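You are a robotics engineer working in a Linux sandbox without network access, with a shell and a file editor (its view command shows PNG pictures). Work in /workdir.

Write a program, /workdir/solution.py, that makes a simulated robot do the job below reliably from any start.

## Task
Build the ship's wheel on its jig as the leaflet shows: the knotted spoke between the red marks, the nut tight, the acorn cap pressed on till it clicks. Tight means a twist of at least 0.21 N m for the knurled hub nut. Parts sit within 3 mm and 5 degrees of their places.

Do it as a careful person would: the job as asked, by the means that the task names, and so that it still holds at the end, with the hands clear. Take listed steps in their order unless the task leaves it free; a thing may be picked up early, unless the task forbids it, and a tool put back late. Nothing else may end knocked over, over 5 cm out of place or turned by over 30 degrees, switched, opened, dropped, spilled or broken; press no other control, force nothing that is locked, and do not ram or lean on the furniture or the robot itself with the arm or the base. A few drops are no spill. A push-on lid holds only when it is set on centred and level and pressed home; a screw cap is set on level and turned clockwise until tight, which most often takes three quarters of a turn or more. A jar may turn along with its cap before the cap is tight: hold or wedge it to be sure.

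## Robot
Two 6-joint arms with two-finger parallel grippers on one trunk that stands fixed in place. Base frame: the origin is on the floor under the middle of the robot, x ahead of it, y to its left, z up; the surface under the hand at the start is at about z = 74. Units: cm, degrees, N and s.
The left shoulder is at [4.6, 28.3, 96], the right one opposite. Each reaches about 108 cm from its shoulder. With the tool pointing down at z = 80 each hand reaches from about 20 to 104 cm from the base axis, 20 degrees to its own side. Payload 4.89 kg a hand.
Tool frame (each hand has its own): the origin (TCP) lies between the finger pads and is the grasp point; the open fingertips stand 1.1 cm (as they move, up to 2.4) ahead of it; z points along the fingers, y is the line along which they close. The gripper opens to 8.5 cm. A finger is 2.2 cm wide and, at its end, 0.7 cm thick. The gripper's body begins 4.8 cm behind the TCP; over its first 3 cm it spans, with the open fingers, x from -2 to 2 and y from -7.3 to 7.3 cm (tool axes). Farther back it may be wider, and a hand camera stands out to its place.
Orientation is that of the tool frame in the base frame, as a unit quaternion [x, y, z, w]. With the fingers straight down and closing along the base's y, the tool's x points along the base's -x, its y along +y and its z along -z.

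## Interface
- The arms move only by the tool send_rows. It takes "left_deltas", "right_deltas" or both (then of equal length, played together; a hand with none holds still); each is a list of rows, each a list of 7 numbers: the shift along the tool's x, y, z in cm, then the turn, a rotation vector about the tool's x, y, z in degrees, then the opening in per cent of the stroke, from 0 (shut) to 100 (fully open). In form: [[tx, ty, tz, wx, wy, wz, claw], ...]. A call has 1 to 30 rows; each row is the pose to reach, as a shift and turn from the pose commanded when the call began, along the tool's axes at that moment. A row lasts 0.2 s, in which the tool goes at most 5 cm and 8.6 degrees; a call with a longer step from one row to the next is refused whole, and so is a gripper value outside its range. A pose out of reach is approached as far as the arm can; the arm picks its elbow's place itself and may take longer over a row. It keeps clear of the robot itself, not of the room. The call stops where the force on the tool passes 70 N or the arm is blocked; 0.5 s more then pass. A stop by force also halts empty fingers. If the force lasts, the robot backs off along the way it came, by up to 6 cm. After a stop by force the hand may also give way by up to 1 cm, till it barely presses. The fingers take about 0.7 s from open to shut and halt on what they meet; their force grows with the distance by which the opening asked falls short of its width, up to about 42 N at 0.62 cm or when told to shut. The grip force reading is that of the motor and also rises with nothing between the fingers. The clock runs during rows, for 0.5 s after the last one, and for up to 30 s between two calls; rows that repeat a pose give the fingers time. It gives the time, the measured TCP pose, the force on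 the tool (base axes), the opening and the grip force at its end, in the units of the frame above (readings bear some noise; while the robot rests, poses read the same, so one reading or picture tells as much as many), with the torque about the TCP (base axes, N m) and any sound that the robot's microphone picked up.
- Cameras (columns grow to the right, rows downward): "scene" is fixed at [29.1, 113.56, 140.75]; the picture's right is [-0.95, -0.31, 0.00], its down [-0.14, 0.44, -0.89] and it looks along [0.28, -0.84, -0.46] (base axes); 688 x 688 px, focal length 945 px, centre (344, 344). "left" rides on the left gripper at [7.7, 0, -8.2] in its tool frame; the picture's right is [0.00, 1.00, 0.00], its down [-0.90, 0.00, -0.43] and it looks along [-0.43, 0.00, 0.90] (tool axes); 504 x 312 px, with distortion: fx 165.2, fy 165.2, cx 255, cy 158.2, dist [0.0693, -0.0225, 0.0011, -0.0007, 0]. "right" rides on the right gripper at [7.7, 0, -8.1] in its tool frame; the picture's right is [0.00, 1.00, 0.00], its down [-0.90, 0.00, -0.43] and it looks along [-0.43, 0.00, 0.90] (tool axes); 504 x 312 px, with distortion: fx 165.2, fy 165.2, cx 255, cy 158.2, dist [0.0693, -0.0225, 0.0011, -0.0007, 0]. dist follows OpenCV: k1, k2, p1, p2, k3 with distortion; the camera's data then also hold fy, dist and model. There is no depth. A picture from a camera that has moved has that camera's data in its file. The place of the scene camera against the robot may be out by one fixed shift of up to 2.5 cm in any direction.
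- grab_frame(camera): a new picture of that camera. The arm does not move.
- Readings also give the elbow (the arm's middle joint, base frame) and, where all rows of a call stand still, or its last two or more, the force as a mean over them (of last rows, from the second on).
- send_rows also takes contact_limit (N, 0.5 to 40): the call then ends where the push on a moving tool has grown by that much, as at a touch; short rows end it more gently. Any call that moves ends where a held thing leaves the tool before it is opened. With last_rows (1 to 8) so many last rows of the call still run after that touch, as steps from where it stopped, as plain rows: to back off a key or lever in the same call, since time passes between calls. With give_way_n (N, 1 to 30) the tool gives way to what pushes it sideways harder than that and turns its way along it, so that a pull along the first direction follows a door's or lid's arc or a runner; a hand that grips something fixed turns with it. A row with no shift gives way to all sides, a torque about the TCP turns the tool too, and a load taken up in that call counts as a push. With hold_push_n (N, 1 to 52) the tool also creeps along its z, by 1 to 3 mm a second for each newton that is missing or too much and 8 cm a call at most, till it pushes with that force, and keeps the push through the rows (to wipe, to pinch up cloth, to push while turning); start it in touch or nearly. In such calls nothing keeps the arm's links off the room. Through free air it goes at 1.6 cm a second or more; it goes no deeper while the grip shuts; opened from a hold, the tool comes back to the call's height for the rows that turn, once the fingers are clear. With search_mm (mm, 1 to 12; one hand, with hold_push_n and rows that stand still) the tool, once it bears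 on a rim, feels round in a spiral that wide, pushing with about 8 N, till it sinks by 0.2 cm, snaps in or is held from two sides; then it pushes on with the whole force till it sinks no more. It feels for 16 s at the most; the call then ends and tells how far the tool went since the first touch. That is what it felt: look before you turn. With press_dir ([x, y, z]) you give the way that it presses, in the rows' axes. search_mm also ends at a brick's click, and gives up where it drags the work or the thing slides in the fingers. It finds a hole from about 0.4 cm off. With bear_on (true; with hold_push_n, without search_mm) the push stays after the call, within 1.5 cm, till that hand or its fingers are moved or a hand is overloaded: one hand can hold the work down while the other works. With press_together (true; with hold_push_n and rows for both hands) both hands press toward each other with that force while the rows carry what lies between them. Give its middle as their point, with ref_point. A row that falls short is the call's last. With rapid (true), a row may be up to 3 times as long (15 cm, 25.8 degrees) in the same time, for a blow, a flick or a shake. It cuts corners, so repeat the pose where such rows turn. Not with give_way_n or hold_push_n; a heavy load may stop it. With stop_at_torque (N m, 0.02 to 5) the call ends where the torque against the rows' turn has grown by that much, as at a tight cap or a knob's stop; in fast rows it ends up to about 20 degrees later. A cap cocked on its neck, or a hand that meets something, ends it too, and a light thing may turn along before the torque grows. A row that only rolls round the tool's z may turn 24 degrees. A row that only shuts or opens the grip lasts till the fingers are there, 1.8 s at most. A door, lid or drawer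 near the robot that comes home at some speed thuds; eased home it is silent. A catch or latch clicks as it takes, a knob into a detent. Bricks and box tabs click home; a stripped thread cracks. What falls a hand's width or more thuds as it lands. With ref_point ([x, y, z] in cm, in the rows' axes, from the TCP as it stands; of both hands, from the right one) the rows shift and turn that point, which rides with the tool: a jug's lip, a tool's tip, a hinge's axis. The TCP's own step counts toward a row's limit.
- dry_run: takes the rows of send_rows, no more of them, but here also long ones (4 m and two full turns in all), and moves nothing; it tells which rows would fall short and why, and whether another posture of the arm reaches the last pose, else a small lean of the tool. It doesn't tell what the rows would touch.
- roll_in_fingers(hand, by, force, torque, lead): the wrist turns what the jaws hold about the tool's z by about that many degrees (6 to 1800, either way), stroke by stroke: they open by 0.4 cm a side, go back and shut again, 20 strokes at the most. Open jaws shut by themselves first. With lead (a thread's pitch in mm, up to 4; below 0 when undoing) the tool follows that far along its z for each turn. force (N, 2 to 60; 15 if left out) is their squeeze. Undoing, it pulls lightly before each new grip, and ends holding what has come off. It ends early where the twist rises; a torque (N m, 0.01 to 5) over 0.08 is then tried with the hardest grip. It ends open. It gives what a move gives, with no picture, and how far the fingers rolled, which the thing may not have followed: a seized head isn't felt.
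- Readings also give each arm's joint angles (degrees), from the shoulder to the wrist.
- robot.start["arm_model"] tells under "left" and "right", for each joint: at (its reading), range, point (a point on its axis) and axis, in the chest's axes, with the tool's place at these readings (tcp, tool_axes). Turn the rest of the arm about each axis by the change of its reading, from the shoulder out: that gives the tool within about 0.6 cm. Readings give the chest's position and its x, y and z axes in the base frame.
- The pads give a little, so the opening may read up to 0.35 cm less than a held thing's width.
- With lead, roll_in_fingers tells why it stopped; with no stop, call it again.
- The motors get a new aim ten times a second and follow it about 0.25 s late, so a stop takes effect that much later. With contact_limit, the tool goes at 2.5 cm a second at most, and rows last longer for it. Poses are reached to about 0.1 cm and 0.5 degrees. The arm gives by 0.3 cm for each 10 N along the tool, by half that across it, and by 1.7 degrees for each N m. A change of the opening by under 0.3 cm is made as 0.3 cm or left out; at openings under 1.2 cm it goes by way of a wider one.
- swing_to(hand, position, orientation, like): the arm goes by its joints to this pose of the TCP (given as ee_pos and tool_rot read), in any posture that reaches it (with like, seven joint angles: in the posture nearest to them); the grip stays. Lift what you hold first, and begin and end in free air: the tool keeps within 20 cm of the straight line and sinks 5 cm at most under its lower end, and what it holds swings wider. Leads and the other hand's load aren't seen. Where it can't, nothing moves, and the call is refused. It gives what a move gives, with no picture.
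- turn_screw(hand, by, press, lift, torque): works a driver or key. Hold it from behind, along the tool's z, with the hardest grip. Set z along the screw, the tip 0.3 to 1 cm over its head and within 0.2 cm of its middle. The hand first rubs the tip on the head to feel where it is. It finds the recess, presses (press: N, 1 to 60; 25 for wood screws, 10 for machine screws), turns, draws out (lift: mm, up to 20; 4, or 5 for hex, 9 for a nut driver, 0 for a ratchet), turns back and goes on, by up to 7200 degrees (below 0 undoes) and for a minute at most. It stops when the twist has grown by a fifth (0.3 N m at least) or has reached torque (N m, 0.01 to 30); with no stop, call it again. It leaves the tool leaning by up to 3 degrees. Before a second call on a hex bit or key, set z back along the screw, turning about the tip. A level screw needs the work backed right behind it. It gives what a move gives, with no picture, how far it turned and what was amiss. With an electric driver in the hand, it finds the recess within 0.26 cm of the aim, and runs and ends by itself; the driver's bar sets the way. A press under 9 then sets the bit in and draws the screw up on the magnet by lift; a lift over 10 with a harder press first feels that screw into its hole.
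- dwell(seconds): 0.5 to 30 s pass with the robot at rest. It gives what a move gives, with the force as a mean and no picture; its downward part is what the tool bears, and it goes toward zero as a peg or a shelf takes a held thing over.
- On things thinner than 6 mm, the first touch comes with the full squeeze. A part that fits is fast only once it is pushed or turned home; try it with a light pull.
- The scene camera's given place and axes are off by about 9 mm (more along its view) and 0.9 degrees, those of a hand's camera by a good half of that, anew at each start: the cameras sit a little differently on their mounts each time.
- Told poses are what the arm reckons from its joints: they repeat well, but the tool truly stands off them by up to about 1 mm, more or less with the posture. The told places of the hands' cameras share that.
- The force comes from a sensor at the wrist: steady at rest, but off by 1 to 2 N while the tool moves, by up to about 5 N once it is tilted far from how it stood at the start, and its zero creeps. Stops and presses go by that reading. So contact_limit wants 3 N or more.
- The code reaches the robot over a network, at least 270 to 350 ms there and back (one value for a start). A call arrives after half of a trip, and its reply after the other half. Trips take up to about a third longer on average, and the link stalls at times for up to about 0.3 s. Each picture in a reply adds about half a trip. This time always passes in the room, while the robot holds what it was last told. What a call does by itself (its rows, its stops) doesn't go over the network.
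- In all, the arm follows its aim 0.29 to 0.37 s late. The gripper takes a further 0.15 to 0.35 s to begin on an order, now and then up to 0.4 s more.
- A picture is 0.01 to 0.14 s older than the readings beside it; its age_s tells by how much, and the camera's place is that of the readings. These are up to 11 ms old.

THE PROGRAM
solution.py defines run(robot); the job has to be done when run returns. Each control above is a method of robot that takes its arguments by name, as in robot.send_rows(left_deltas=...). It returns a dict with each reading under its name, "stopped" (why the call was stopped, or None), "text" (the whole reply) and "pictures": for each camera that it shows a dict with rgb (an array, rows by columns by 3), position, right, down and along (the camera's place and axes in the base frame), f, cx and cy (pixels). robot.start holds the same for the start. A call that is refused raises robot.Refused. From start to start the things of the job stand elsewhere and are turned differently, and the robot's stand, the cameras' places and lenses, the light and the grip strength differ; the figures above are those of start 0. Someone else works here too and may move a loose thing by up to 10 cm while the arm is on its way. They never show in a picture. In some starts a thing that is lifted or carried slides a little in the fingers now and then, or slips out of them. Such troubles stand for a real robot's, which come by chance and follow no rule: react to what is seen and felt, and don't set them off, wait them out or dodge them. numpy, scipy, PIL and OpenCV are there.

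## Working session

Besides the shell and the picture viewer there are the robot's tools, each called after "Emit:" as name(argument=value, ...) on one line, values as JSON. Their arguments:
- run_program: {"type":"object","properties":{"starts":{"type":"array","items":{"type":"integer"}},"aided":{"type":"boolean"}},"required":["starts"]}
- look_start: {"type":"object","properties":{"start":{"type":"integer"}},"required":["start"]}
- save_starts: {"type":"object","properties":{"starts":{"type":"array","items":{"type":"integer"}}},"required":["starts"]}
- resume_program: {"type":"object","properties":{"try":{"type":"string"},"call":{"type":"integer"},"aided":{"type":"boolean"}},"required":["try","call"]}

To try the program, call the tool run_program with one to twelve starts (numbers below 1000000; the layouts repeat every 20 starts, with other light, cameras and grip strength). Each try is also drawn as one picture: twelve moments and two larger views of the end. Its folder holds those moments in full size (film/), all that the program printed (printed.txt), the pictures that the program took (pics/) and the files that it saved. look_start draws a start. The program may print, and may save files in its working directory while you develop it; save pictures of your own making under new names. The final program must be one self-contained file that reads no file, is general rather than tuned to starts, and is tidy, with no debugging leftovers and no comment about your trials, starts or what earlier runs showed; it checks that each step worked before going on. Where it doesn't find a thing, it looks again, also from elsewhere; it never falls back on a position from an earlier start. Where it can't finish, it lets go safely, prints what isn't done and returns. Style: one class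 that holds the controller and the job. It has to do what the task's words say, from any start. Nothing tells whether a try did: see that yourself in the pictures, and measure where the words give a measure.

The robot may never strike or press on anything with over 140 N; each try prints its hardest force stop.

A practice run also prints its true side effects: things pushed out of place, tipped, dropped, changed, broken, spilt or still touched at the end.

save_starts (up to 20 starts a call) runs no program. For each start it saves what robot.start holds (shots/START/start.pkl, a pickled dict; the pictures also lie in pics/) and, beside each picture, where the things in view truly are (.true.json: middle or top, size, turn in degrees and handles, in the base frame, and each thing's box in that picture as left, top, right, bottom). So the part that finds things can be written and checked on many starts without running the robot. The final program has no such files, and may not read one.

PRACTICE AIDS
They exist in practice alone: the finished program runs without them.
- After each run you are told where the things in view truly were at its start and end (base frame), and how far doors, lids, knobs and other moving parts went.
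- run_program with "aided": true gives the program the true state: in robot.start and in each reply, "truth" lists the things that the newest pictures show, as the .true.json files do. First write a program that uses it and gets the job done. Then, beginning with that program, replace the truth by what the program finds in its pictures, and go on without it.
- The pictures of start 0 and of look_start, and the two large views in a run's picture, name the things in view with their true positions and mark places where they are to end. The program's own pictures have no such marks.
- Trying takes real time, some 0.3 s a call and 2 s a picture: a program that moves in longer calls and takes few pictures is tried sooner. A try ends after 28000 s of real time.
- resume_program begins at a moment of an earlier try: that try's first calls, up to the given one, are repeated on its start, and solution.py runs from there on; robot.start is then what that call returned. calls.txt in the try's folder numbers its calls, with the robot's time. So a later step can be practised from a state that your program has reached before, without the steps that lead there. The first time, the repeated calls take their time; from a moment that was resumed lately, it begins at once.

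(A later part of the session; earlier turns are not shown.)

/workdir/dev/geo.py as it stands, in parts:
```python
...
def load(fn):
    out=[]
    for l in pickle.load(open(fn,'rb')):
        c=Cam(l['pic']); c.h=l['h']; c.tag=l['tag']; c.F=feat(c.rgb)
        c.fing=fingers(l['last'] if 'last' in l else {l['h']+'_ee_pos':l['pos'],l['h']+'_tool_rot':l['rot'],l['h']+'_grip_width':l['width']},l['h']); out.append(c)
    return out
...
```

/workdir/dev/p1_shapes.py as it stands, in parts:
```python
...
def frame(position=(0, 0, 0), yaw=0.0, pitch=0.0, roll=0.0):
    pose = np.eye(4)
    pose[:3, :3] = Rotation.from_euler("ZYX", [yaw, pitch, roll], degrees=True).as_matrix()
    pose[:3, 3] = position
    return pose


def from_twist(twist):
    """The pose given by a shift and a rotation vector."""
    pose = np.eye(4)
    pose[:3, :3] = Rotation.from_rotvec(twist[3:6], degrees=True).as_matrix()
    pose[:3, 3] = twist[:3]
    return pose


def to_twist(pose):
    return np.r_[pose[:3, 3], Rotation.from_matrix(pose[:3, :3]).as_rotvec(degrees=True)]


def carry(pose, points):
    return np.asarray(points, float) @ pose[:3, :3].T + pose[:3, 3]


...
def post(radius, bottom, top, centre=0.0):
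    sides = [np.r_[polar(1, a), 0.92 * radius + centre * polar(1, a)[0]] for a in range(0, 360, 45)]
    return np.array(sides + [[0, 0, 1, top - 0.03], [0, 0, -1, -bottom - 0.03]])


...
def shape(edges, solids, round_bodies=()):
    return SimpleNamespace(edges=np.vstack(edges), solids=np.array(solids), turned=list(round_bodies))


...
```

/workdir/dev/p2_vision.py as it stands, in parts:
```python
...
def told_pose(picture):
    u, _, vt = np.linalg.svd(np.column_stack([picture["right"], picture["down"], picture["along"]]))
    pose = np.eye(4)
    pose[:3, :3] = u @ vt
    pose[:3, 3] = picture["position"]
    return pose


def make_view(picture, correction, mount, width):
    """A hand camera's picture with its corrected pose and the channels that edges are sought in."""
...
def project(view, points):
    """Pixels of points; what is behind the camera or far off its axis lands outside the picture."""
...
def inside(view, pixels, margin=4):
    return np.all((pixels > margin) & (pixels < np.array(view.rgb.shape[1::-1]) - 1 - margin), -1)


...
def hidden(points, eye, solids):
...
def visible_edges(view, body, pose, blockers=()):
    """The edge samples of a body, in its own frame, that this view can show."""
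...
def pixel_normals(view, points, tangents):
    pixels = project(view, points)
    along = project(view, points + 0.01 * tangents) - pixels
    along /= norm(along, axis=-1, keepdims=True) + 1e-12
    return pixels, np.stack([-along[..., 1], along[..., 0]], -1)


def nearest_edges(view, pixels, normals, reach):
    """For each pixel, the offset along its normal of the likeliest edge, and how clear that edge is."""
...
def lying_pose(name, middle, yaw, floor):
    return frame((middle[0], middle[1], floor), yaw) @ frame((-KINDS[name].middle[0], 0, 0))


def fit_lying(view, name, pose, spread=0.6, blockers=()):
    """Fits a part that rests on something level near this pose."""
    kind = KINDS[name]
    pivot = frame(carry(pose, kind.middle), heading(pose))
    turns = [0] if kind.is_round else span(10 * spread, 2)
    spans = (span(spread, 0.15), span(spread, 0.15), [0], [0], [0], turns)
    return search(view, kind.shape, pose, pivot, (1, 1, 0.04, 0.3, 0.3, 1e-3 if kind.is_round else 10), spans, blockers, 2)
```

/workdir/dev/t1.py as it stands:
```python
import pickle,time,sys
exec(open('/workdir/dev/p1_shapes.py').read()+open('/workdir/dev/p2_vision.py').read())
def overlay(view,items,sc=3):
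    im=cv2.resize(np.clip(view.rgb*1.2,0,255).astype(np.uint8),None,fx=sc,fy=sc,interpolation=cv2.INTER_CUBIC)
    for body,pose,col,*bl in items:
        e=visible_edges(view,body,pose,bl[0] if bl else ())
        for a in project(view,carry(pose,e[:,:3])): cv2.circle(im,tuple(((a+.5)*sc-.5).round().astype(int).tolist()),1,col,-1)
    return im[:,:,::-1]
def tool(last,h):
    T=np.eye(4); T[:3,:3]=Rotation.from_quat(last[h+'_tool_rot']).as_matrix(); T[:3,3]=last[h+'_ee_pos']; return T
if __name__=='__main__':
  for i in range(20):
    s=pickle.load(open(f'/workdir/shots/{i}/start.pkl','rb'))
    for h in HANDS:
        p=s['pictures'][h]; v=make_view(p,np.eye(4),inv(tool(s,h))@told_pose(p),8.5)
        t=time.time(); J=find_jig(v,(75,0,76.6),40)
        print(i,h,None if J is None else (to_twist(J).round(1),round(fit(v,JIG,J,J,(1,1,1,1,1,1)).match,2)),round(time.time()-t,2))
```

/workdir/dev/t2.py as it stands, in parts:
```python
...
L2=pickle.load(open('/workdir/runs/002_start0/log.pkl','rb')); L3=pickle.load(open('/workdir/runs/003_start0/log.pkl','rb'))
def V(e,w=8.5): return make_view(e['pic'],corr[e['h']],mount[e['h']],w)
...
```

View /workdir/tmp/m.png

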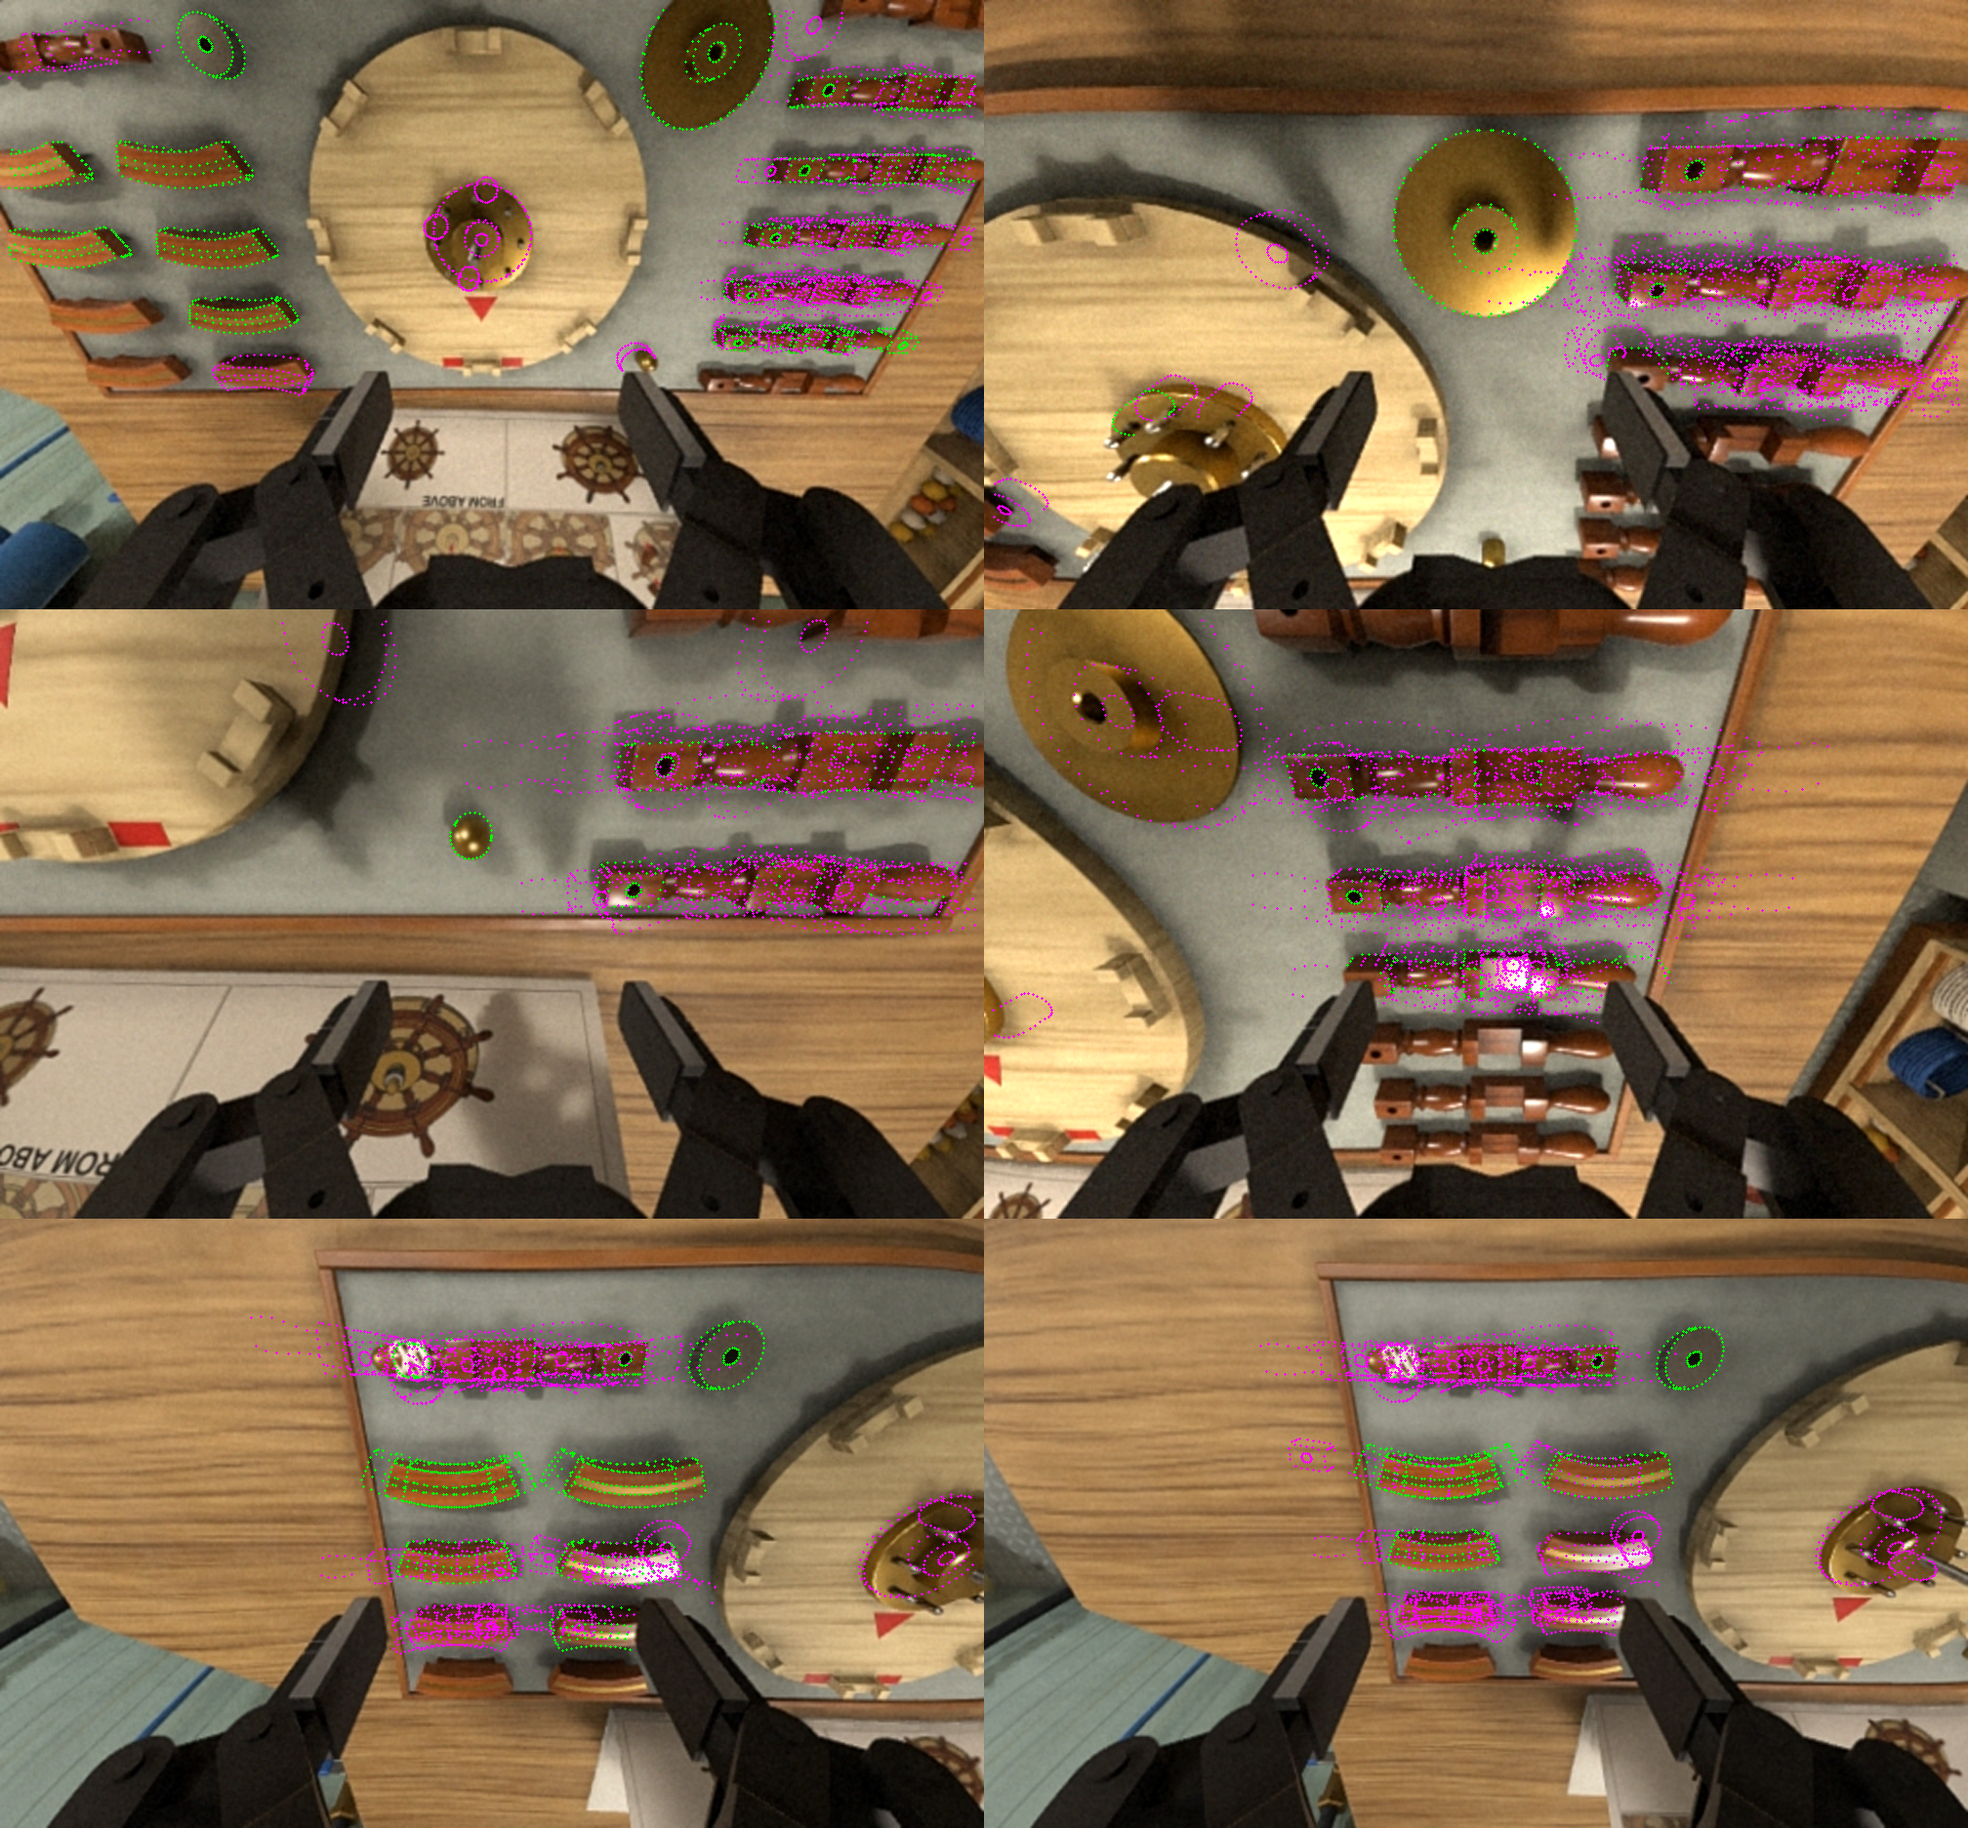

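```bash
cd /workdir; cat > dev/t3.py <<'EOF'
exec(open('/workdir/dev/t2.py').read().split("if __name__")[0])
ims=[]
for e,box in [(L3[20],(130,20,400,187)),(L2[13],(180,40,340,139+40)),(L2[15],(0,0,180,130)),(L3[21],(190,40,330,140))]:
    v=V(e)
    name='hub plate' if e is not L3[21] else 'cap'
    p=(58.5,20.7) if name!='cap' else (83,21.5)
    r=fit_lying(v,name,lying_pose(name,p,0,J[2,3]-JIG_HEIGHT))
    print(r.match,r.count,to_twist(r.pose).round(2))
    im=overlay(v,[(KINDS[name].shape,r.pose,(0,255,0))],6)
    x0,y0,x1,y1=box
    ims.append(cv2.resize(im[y0*6:y1*6,x0*6:x1*6],(960,int(960*(y1-y0)/(x1-x0))),interpolation=cv2.INTER_AREA))
H=max(i.shape[0] for i in ims); ims=[np.pad(i,((0,H-i.shape[0]),(0,0),(0,0))) for i in ims]
cv2.imwrite('/workdir/tmp/m.png',np.vstack([np.hstack(ims[i:i+2]) for i in range(0,4,2)]))
EOF
python3 dev/t3.py
```

```text
Traceback (most recent call last):
  File "/workdir/dev/t3.py", line 1, in <module>
    exec(open('/workdir/dev/t2.py').read().split("if __name__")[0])
    ~~~~^^^^^^^^^^^^^^^^^^^^^^^^^^^^^^^^^^^^^^^^^^^^^^^^^^^^^^^^^^^
  File "<string>", line 1
    exec(open('/workdir/dev/t1.py').read().split("
                                                 ^
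SyntaxError: unterminated string literal (detected at line 1)
```

View /workdir/tmp/m.png

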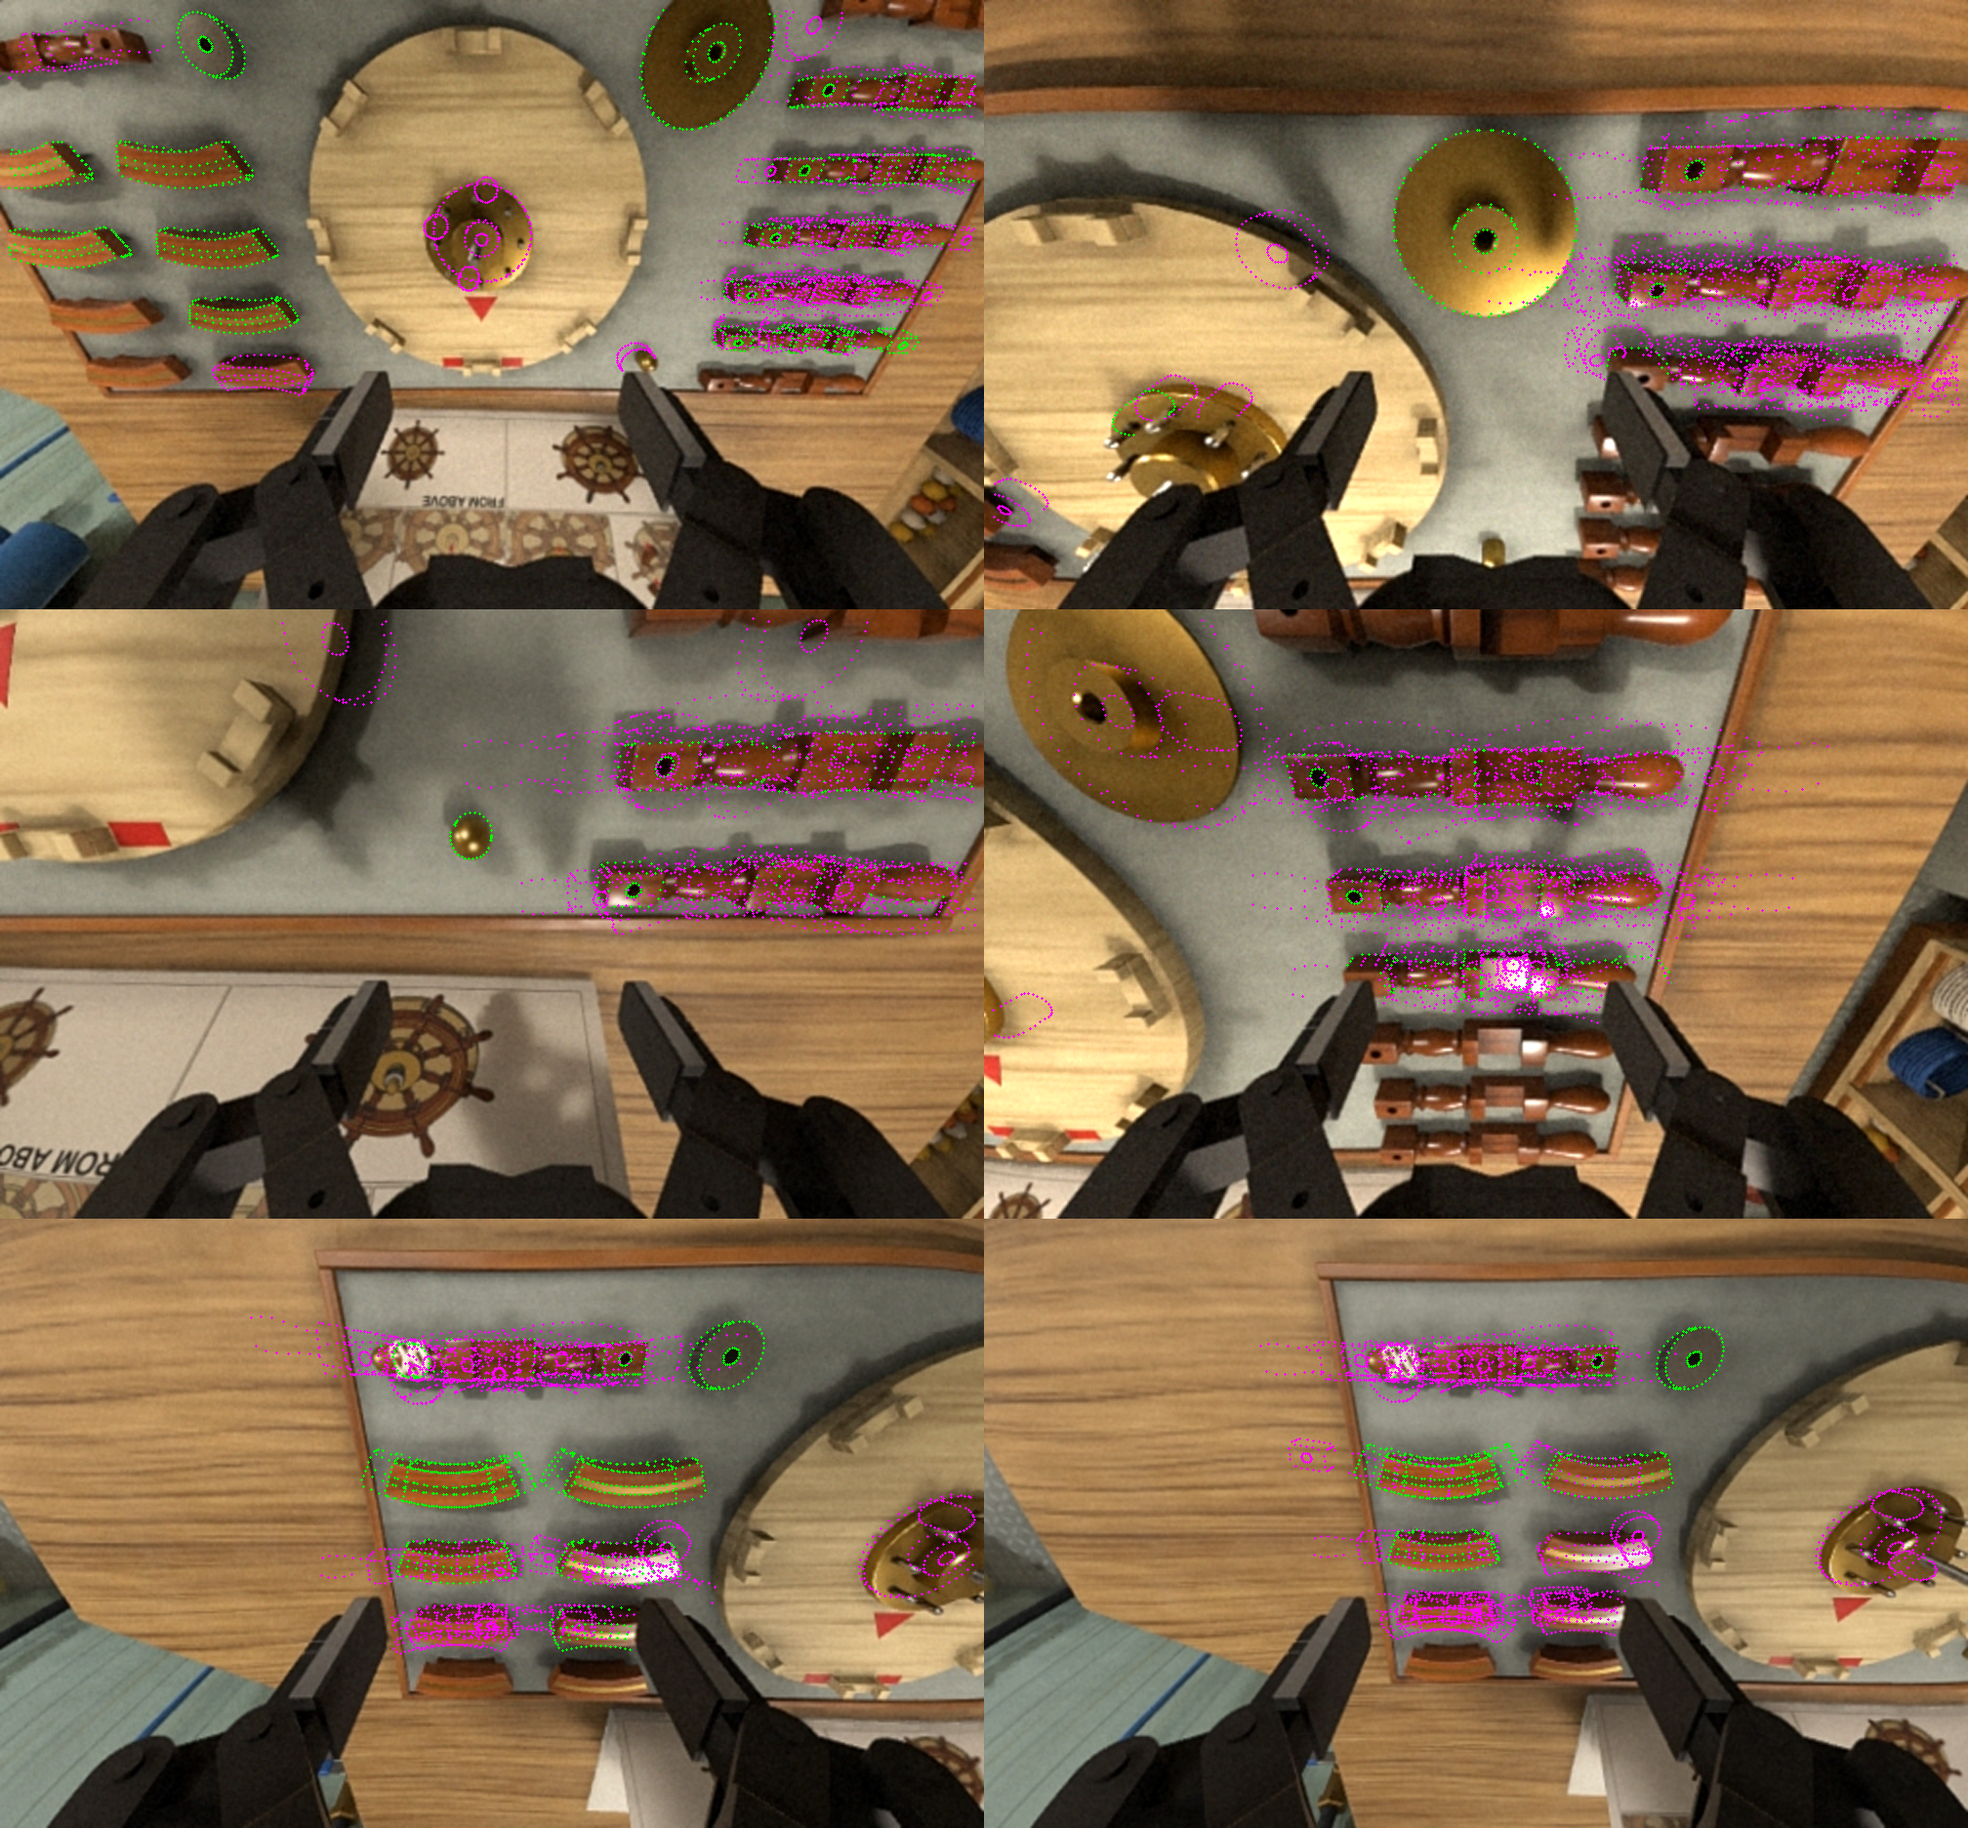

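```bash
cd /workdir; cat > dev/dv.py <<'EOF'
import pickle,time,sys,os,glob
for _f in sorted(glob.glob('/workdir/dev/p[0-9]_*.py')):
    exec(compile(open(_f).read(),_f,'exec'))
def overlay(view,items,sc=3):
    im=cv2.resize(np.clip(view.rgb*1.2,0,255).astype(np.uint8),None,fx=sc,fy=sc,interpolation=cv2.INTER_CUBIC)
    for body,pose,col,*bl in items:
        e=visible_edges(view,body,pose,bl[0] if bl else ())
        for a in project(view,carry(pose,e[:,:3])): cv2.circle(im,tuple(((a+.5)*sc-.5).round().astype(int).tolist()),1,col,-1)
    return im[:,:,::-1]
def tool(last,h):
    T=np.eye(4); T[:3,:3]=Rotation.from_quat(last[h+'_tool_rot']).as_matrix(); T[:3,3]=last[h+'_ee_pos']; return T
def grid(ims,out='/workdir/tmp/m.png',cols=2):
    H=max(i.shape[0] for i in ims); W=max(i.shape[1] for i in ims)
    ims=[np.pad(i,((0,H-i.shape[0]),(0,W-i.shape[1]),(0,0))) for i in ims]
    while len(ims)%cols: ims.append(0*ims[0])
    cv2.imwrite(out,np.vstack([np.hstack(ims[i:i+cols]) for i in range(0,len(ims),cols)]))
EOF
cat > dev/old.py <<'EOF'
from dv import *
s=pickle.load(open('/workdir/shots/0/start.pkl','rb'))
mount={h:inv(tool(s,h))@told_pose(s['pictures'][h]) for h in HANDS}
corr={'left':from_twist(np.array([-0.22,-0.106,-0.47,-0.29,-0.37,-0.05])),'right':from_twist(np.array([-0.378,-0.12,0.72,-0.2,-0.29,-0.11]))}
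L2=pickle.load(open('/workdir/runs/002_start0/log.pkl','rb')); L3=pickle.load(open('/workdir/runs/003_start0/log.pkl','rb'))
def V(e,w=8.5): return make_view(e['pic'],corr[e['h']],mount[e['h']],w)
J=frame((70.533,4.952,76.581),-0.056)
EOF
cat > dev/t3.py <<'EOF'
from old import *
ims=[]
for e in [L3[20],L2[13],L2[15],L3[21]]:
    v=V(e)
    name='hub plate' if e is not L3[21] else 'cap'
    p=(58.5,20.7) if name!='cap' else (83,21.5)
    r=fit_lying(v,name,lying_pose(name,p,0,J[2,3]-JIG_HEIGHT))
    print(r.match,r.count,to_twist(r.pose).round(2))
    im=overlay(v,[(KINDS[name].shape,r.pose,(0,255,0))],6)
    px=project(v,carry(r.pose,visible_edges(v,KINDS[name].shape,r.pose)[:,:3]))
    x0,y0=np.maximum(px.min(0)-10,0).astype(int); x1,y1=(px.max(0)+10).astype(int)
    c=im[y0*6:y1*6,x0*6:x1*6]; k=min(760/c.shape[1],480/c.shape[0])
    ims.append(cv2.resize(c,None,fx=k,fy=k,interpolation=cv2.INTER_AREA))
grid(ims)
EOF
cd dev && python3 t3.py
```

```text
0.5974904894828796 124 [ 5.853e+01  2.073e+01  7.508e+01  3.000e-02 -2.000e-02  0.000e+00]
0.5835928916931152 142 [ 5.852e+01  2.073e+01  7.513e+01 -5.000e-02 -3.000e-02  0.000e+00]
0.5851044058799744 114 [ 5.848e+01  2.078e+01  7.514e+01  3.200e-01  1.000e-02 -0.000e+00]
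0.967633843421936 37 [ 8.295e+01  2.144e+01  7.516e+01 -0.000e+00 -1.000e-02  0.000e+00]
```

View /workdir/tmp/m.png

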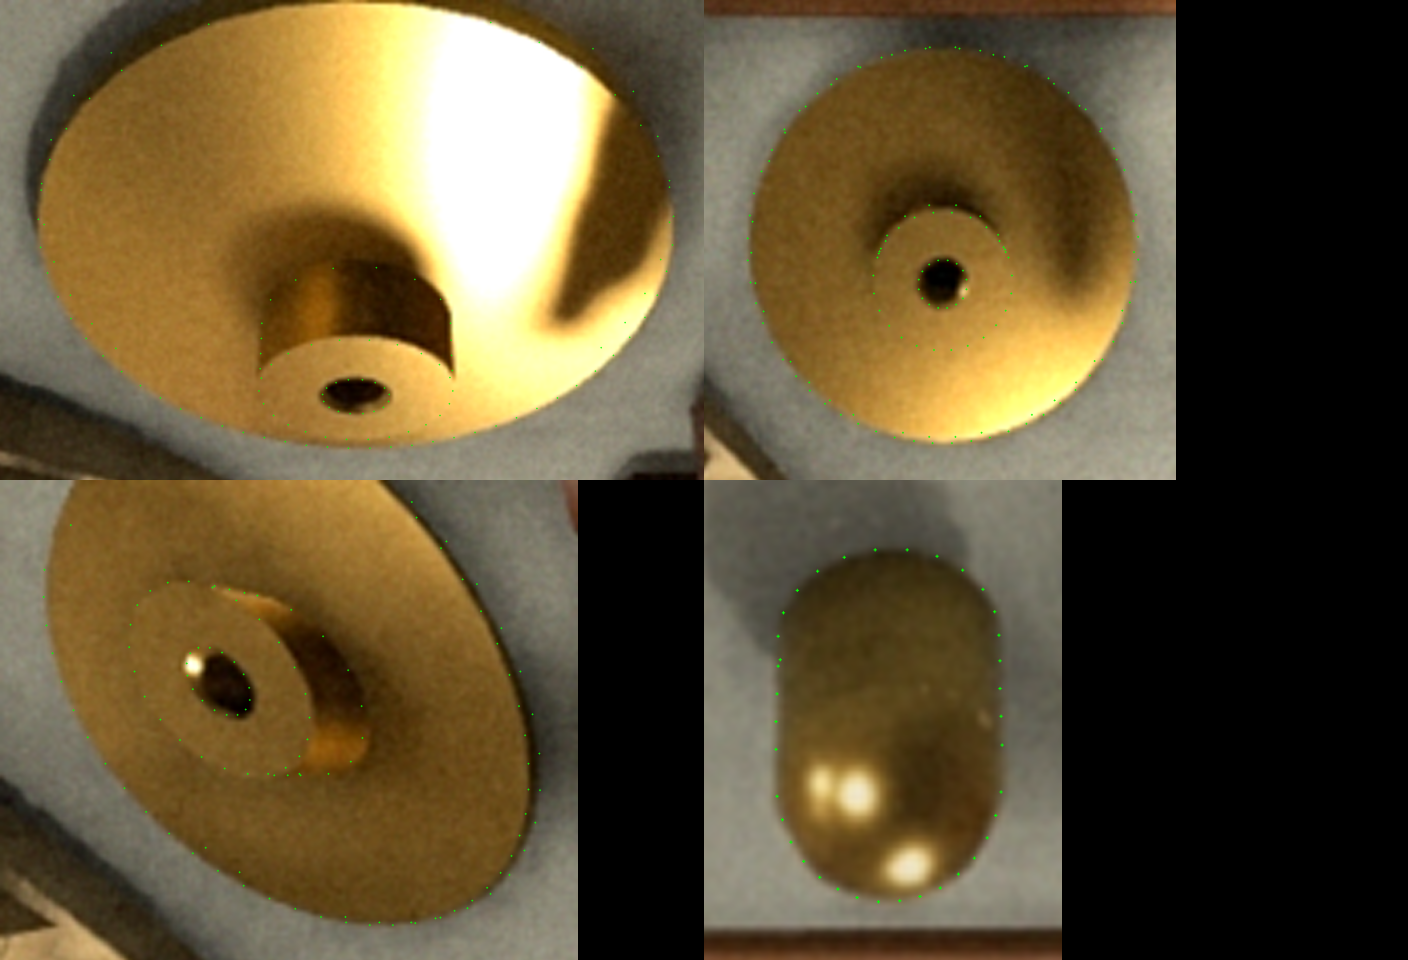

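```bash
cd /workdir/dev; cat > t4.py <<'EOF'
from old import *
def plate(p): 
    R,zt,rk,zk,zb,rh=p
    return shape([arc(R, zt, 56), arc(R, 0.08, 40), arc(rk, zk, 24), arc(rk, zb, 16), arc(rh, zk, 16)],[post(R, 0, zt), post(rk, 0, zk)])
views=[V(e) for e in (L3[20],L2[13],L2[15],L2[6],L2[16],L2[17])]
x=np.r_[4.2,0.3,1.42,1.42,0.45,0.48,58.53,20.73,np.zeros(2*len(views))]
floor=75.19
for reach in (3,2,2,1.5,1.5,1):
    obs=[]
    for i,v in enumerate(views):
        P=frame((x[6]+x[8+2*i],x[7]+x[9+2*i],floor)); b=plate(x[:6]); e=b.edges
        px=project(v,carry(P,e[:,:3])); ok=inside(v,px)&~hidden(e[:,:3],carry(inv(P),v.pose[:3,3]),b.solids)&~hidden(carry(P,e[:,:3]),v.pose[:3,3],v.fingers)
        if ok.sum()<10: continue
        px,n=pixel_normals(v,carry(P,e[ok,:3]),e[ok,3:]); o,c=nearest_edges(v,px,n,reach)
        obs.append((i,ok,px+o[:,None]*n,n,c))
    def res(x):
        e=plate(x[:6]).edges
        return np.concatenate([c*((project(views[i],e[ok,:3]+(x[6]+x[8+2*i],x[7]+x[9+2*i],floor))-q)*n).sum(1) for i,ok,q,n,c in obs]+[x[8:]/0.05*0.3])
    r=least_squares(res,x,loss='cauchy',f_scale=0.3); x=r.x; print(x[:8].round(3),len(obs),np.median(np.abs(r.fun[r.fun!=0])))
EOF
python3 t4.py; python3 - <<'EOF'
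import pickle
s=pickle.load(open('/workdir/shots/0/start.pkl','rb'))
print([k for k in s]); print(s['arm_model']['left']); print(s['text'][:1500])
EOF
```

```text
[ 4.194  0.295  1.454  1.402  0.321  0.514 58.512 20.73 ] 6 0.1634012510550506
[ 4.191  0.303  1.453  1.41   0.327  0.514 58.508 20.735] 6 0.1574466390790535
[ 4.189  0.306  1.452  1.413  0.331  0.514 58.507 20.737] 6 0.15484900748038777
[ 4.186  0.312  1.452  1.418  0.336  0.516 58.504 20.741] 6 0.1468759673253181
[ 4.187  0.312  1.452  1.418  0.335  0.515 58.504 20.741] 6 0.14704254788184196
[ 4.185  0.314  1.452  1.42   0.338  0.516 58.503 20.742] 6 0.13954385166088396
['stopped', 'text', 'clock', 'left_ee_pos', 'left_tool_rot', 'left_ft_force', 'left_moment', 'left_grip_width', 'left_finger_force', 'left_joint angles', 'left_elbow', 'right_ee_pos', 'right_tool_rot', 'right_ft_force', 'right_moment', 'right_grip_width', 'right_finger_force', 'right_joint angles', 'right_elbow', 'chest position', 'chest axes', 'pictures', 'arm_model']
{'at': [5.88, 14.26, 0.0, 91.7, 105.97, 90.03, 5.87], 'range': [[-170.0, 170.0], [-95.0, 112.0], [0.0, 0.0], [2.0, 164.0], [-66.0, 273.0], [-170.0, 170.0], [-175.0, 175.0]], 'point': [[6.0, 42.0, 0.0], [4.59, 28.27, 0.0], [4.59, 28.27, 0.0], [16.34, 40.23, 41.19], [53.83, 36.37, 30.41], [52.53, 23.74, 30.41], [62.48, 22.71, 20.41]], 'axis': [[0.0, 0.0, -1.0], [0.1025, 0.9947, 0.0], [0.0, 0.0, 0.0], [0.1025, 0.9947, 0.0], [-0.1025, -0.9947, 0.0], [0.9947, -0.1025, 0.0001], [-0.0001, -0.0005, 1.0]], 'slides': [False, False, False, False, False, False, False], 'tcp': [62.48, 22.72, 6.2], 'tool_axes': [[-1.0, 0.0003, -0.0001], [0.0003, 1.0, 0.0005], [0.0001, 0.0005, -1.0]]}
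clock: 0.0
left_ee_pos: [62.5, 22.72, 102.18]
left_tool_rot: [0.0, 1.0, 0.0, 0.0]
left_ft_force: [0.0, 0.0, 0.0]
left_moment: [0.0, 0.0, 0.0]
left_grip_width: 8.53
left_finger_force: 0.0
left_joint angles: [5.9, 14.3, 0.0, 91.7, 106.0, 90.0, 5.9]
left_elbow: [16.39, 40.19, 137.21]
right_ee_pos: [69.75, -35.02, 102.83]
right_tool_rot: [0.001, 1.0, -0.002, 0.001]
right_ft_force: [0.0, 0.0, 0.0]
right_moment: [0.0, 0.0, 0.0]
right_grip_width: 8.53
right_finger_force: 0.1
right_joint angles: [-5.7, 20.0, 0.0, 83.2, 103.3, 90.2, -5.6]
right_elbow: [20.5, -42.79, 135.91]
chest position: [0.01, -0.01, 95.99]
chest axes: [[1.0, -0.0002, 0.0], [0.0002, 1.0, 0.0], [0.0, 0.0, 1.0]]
```

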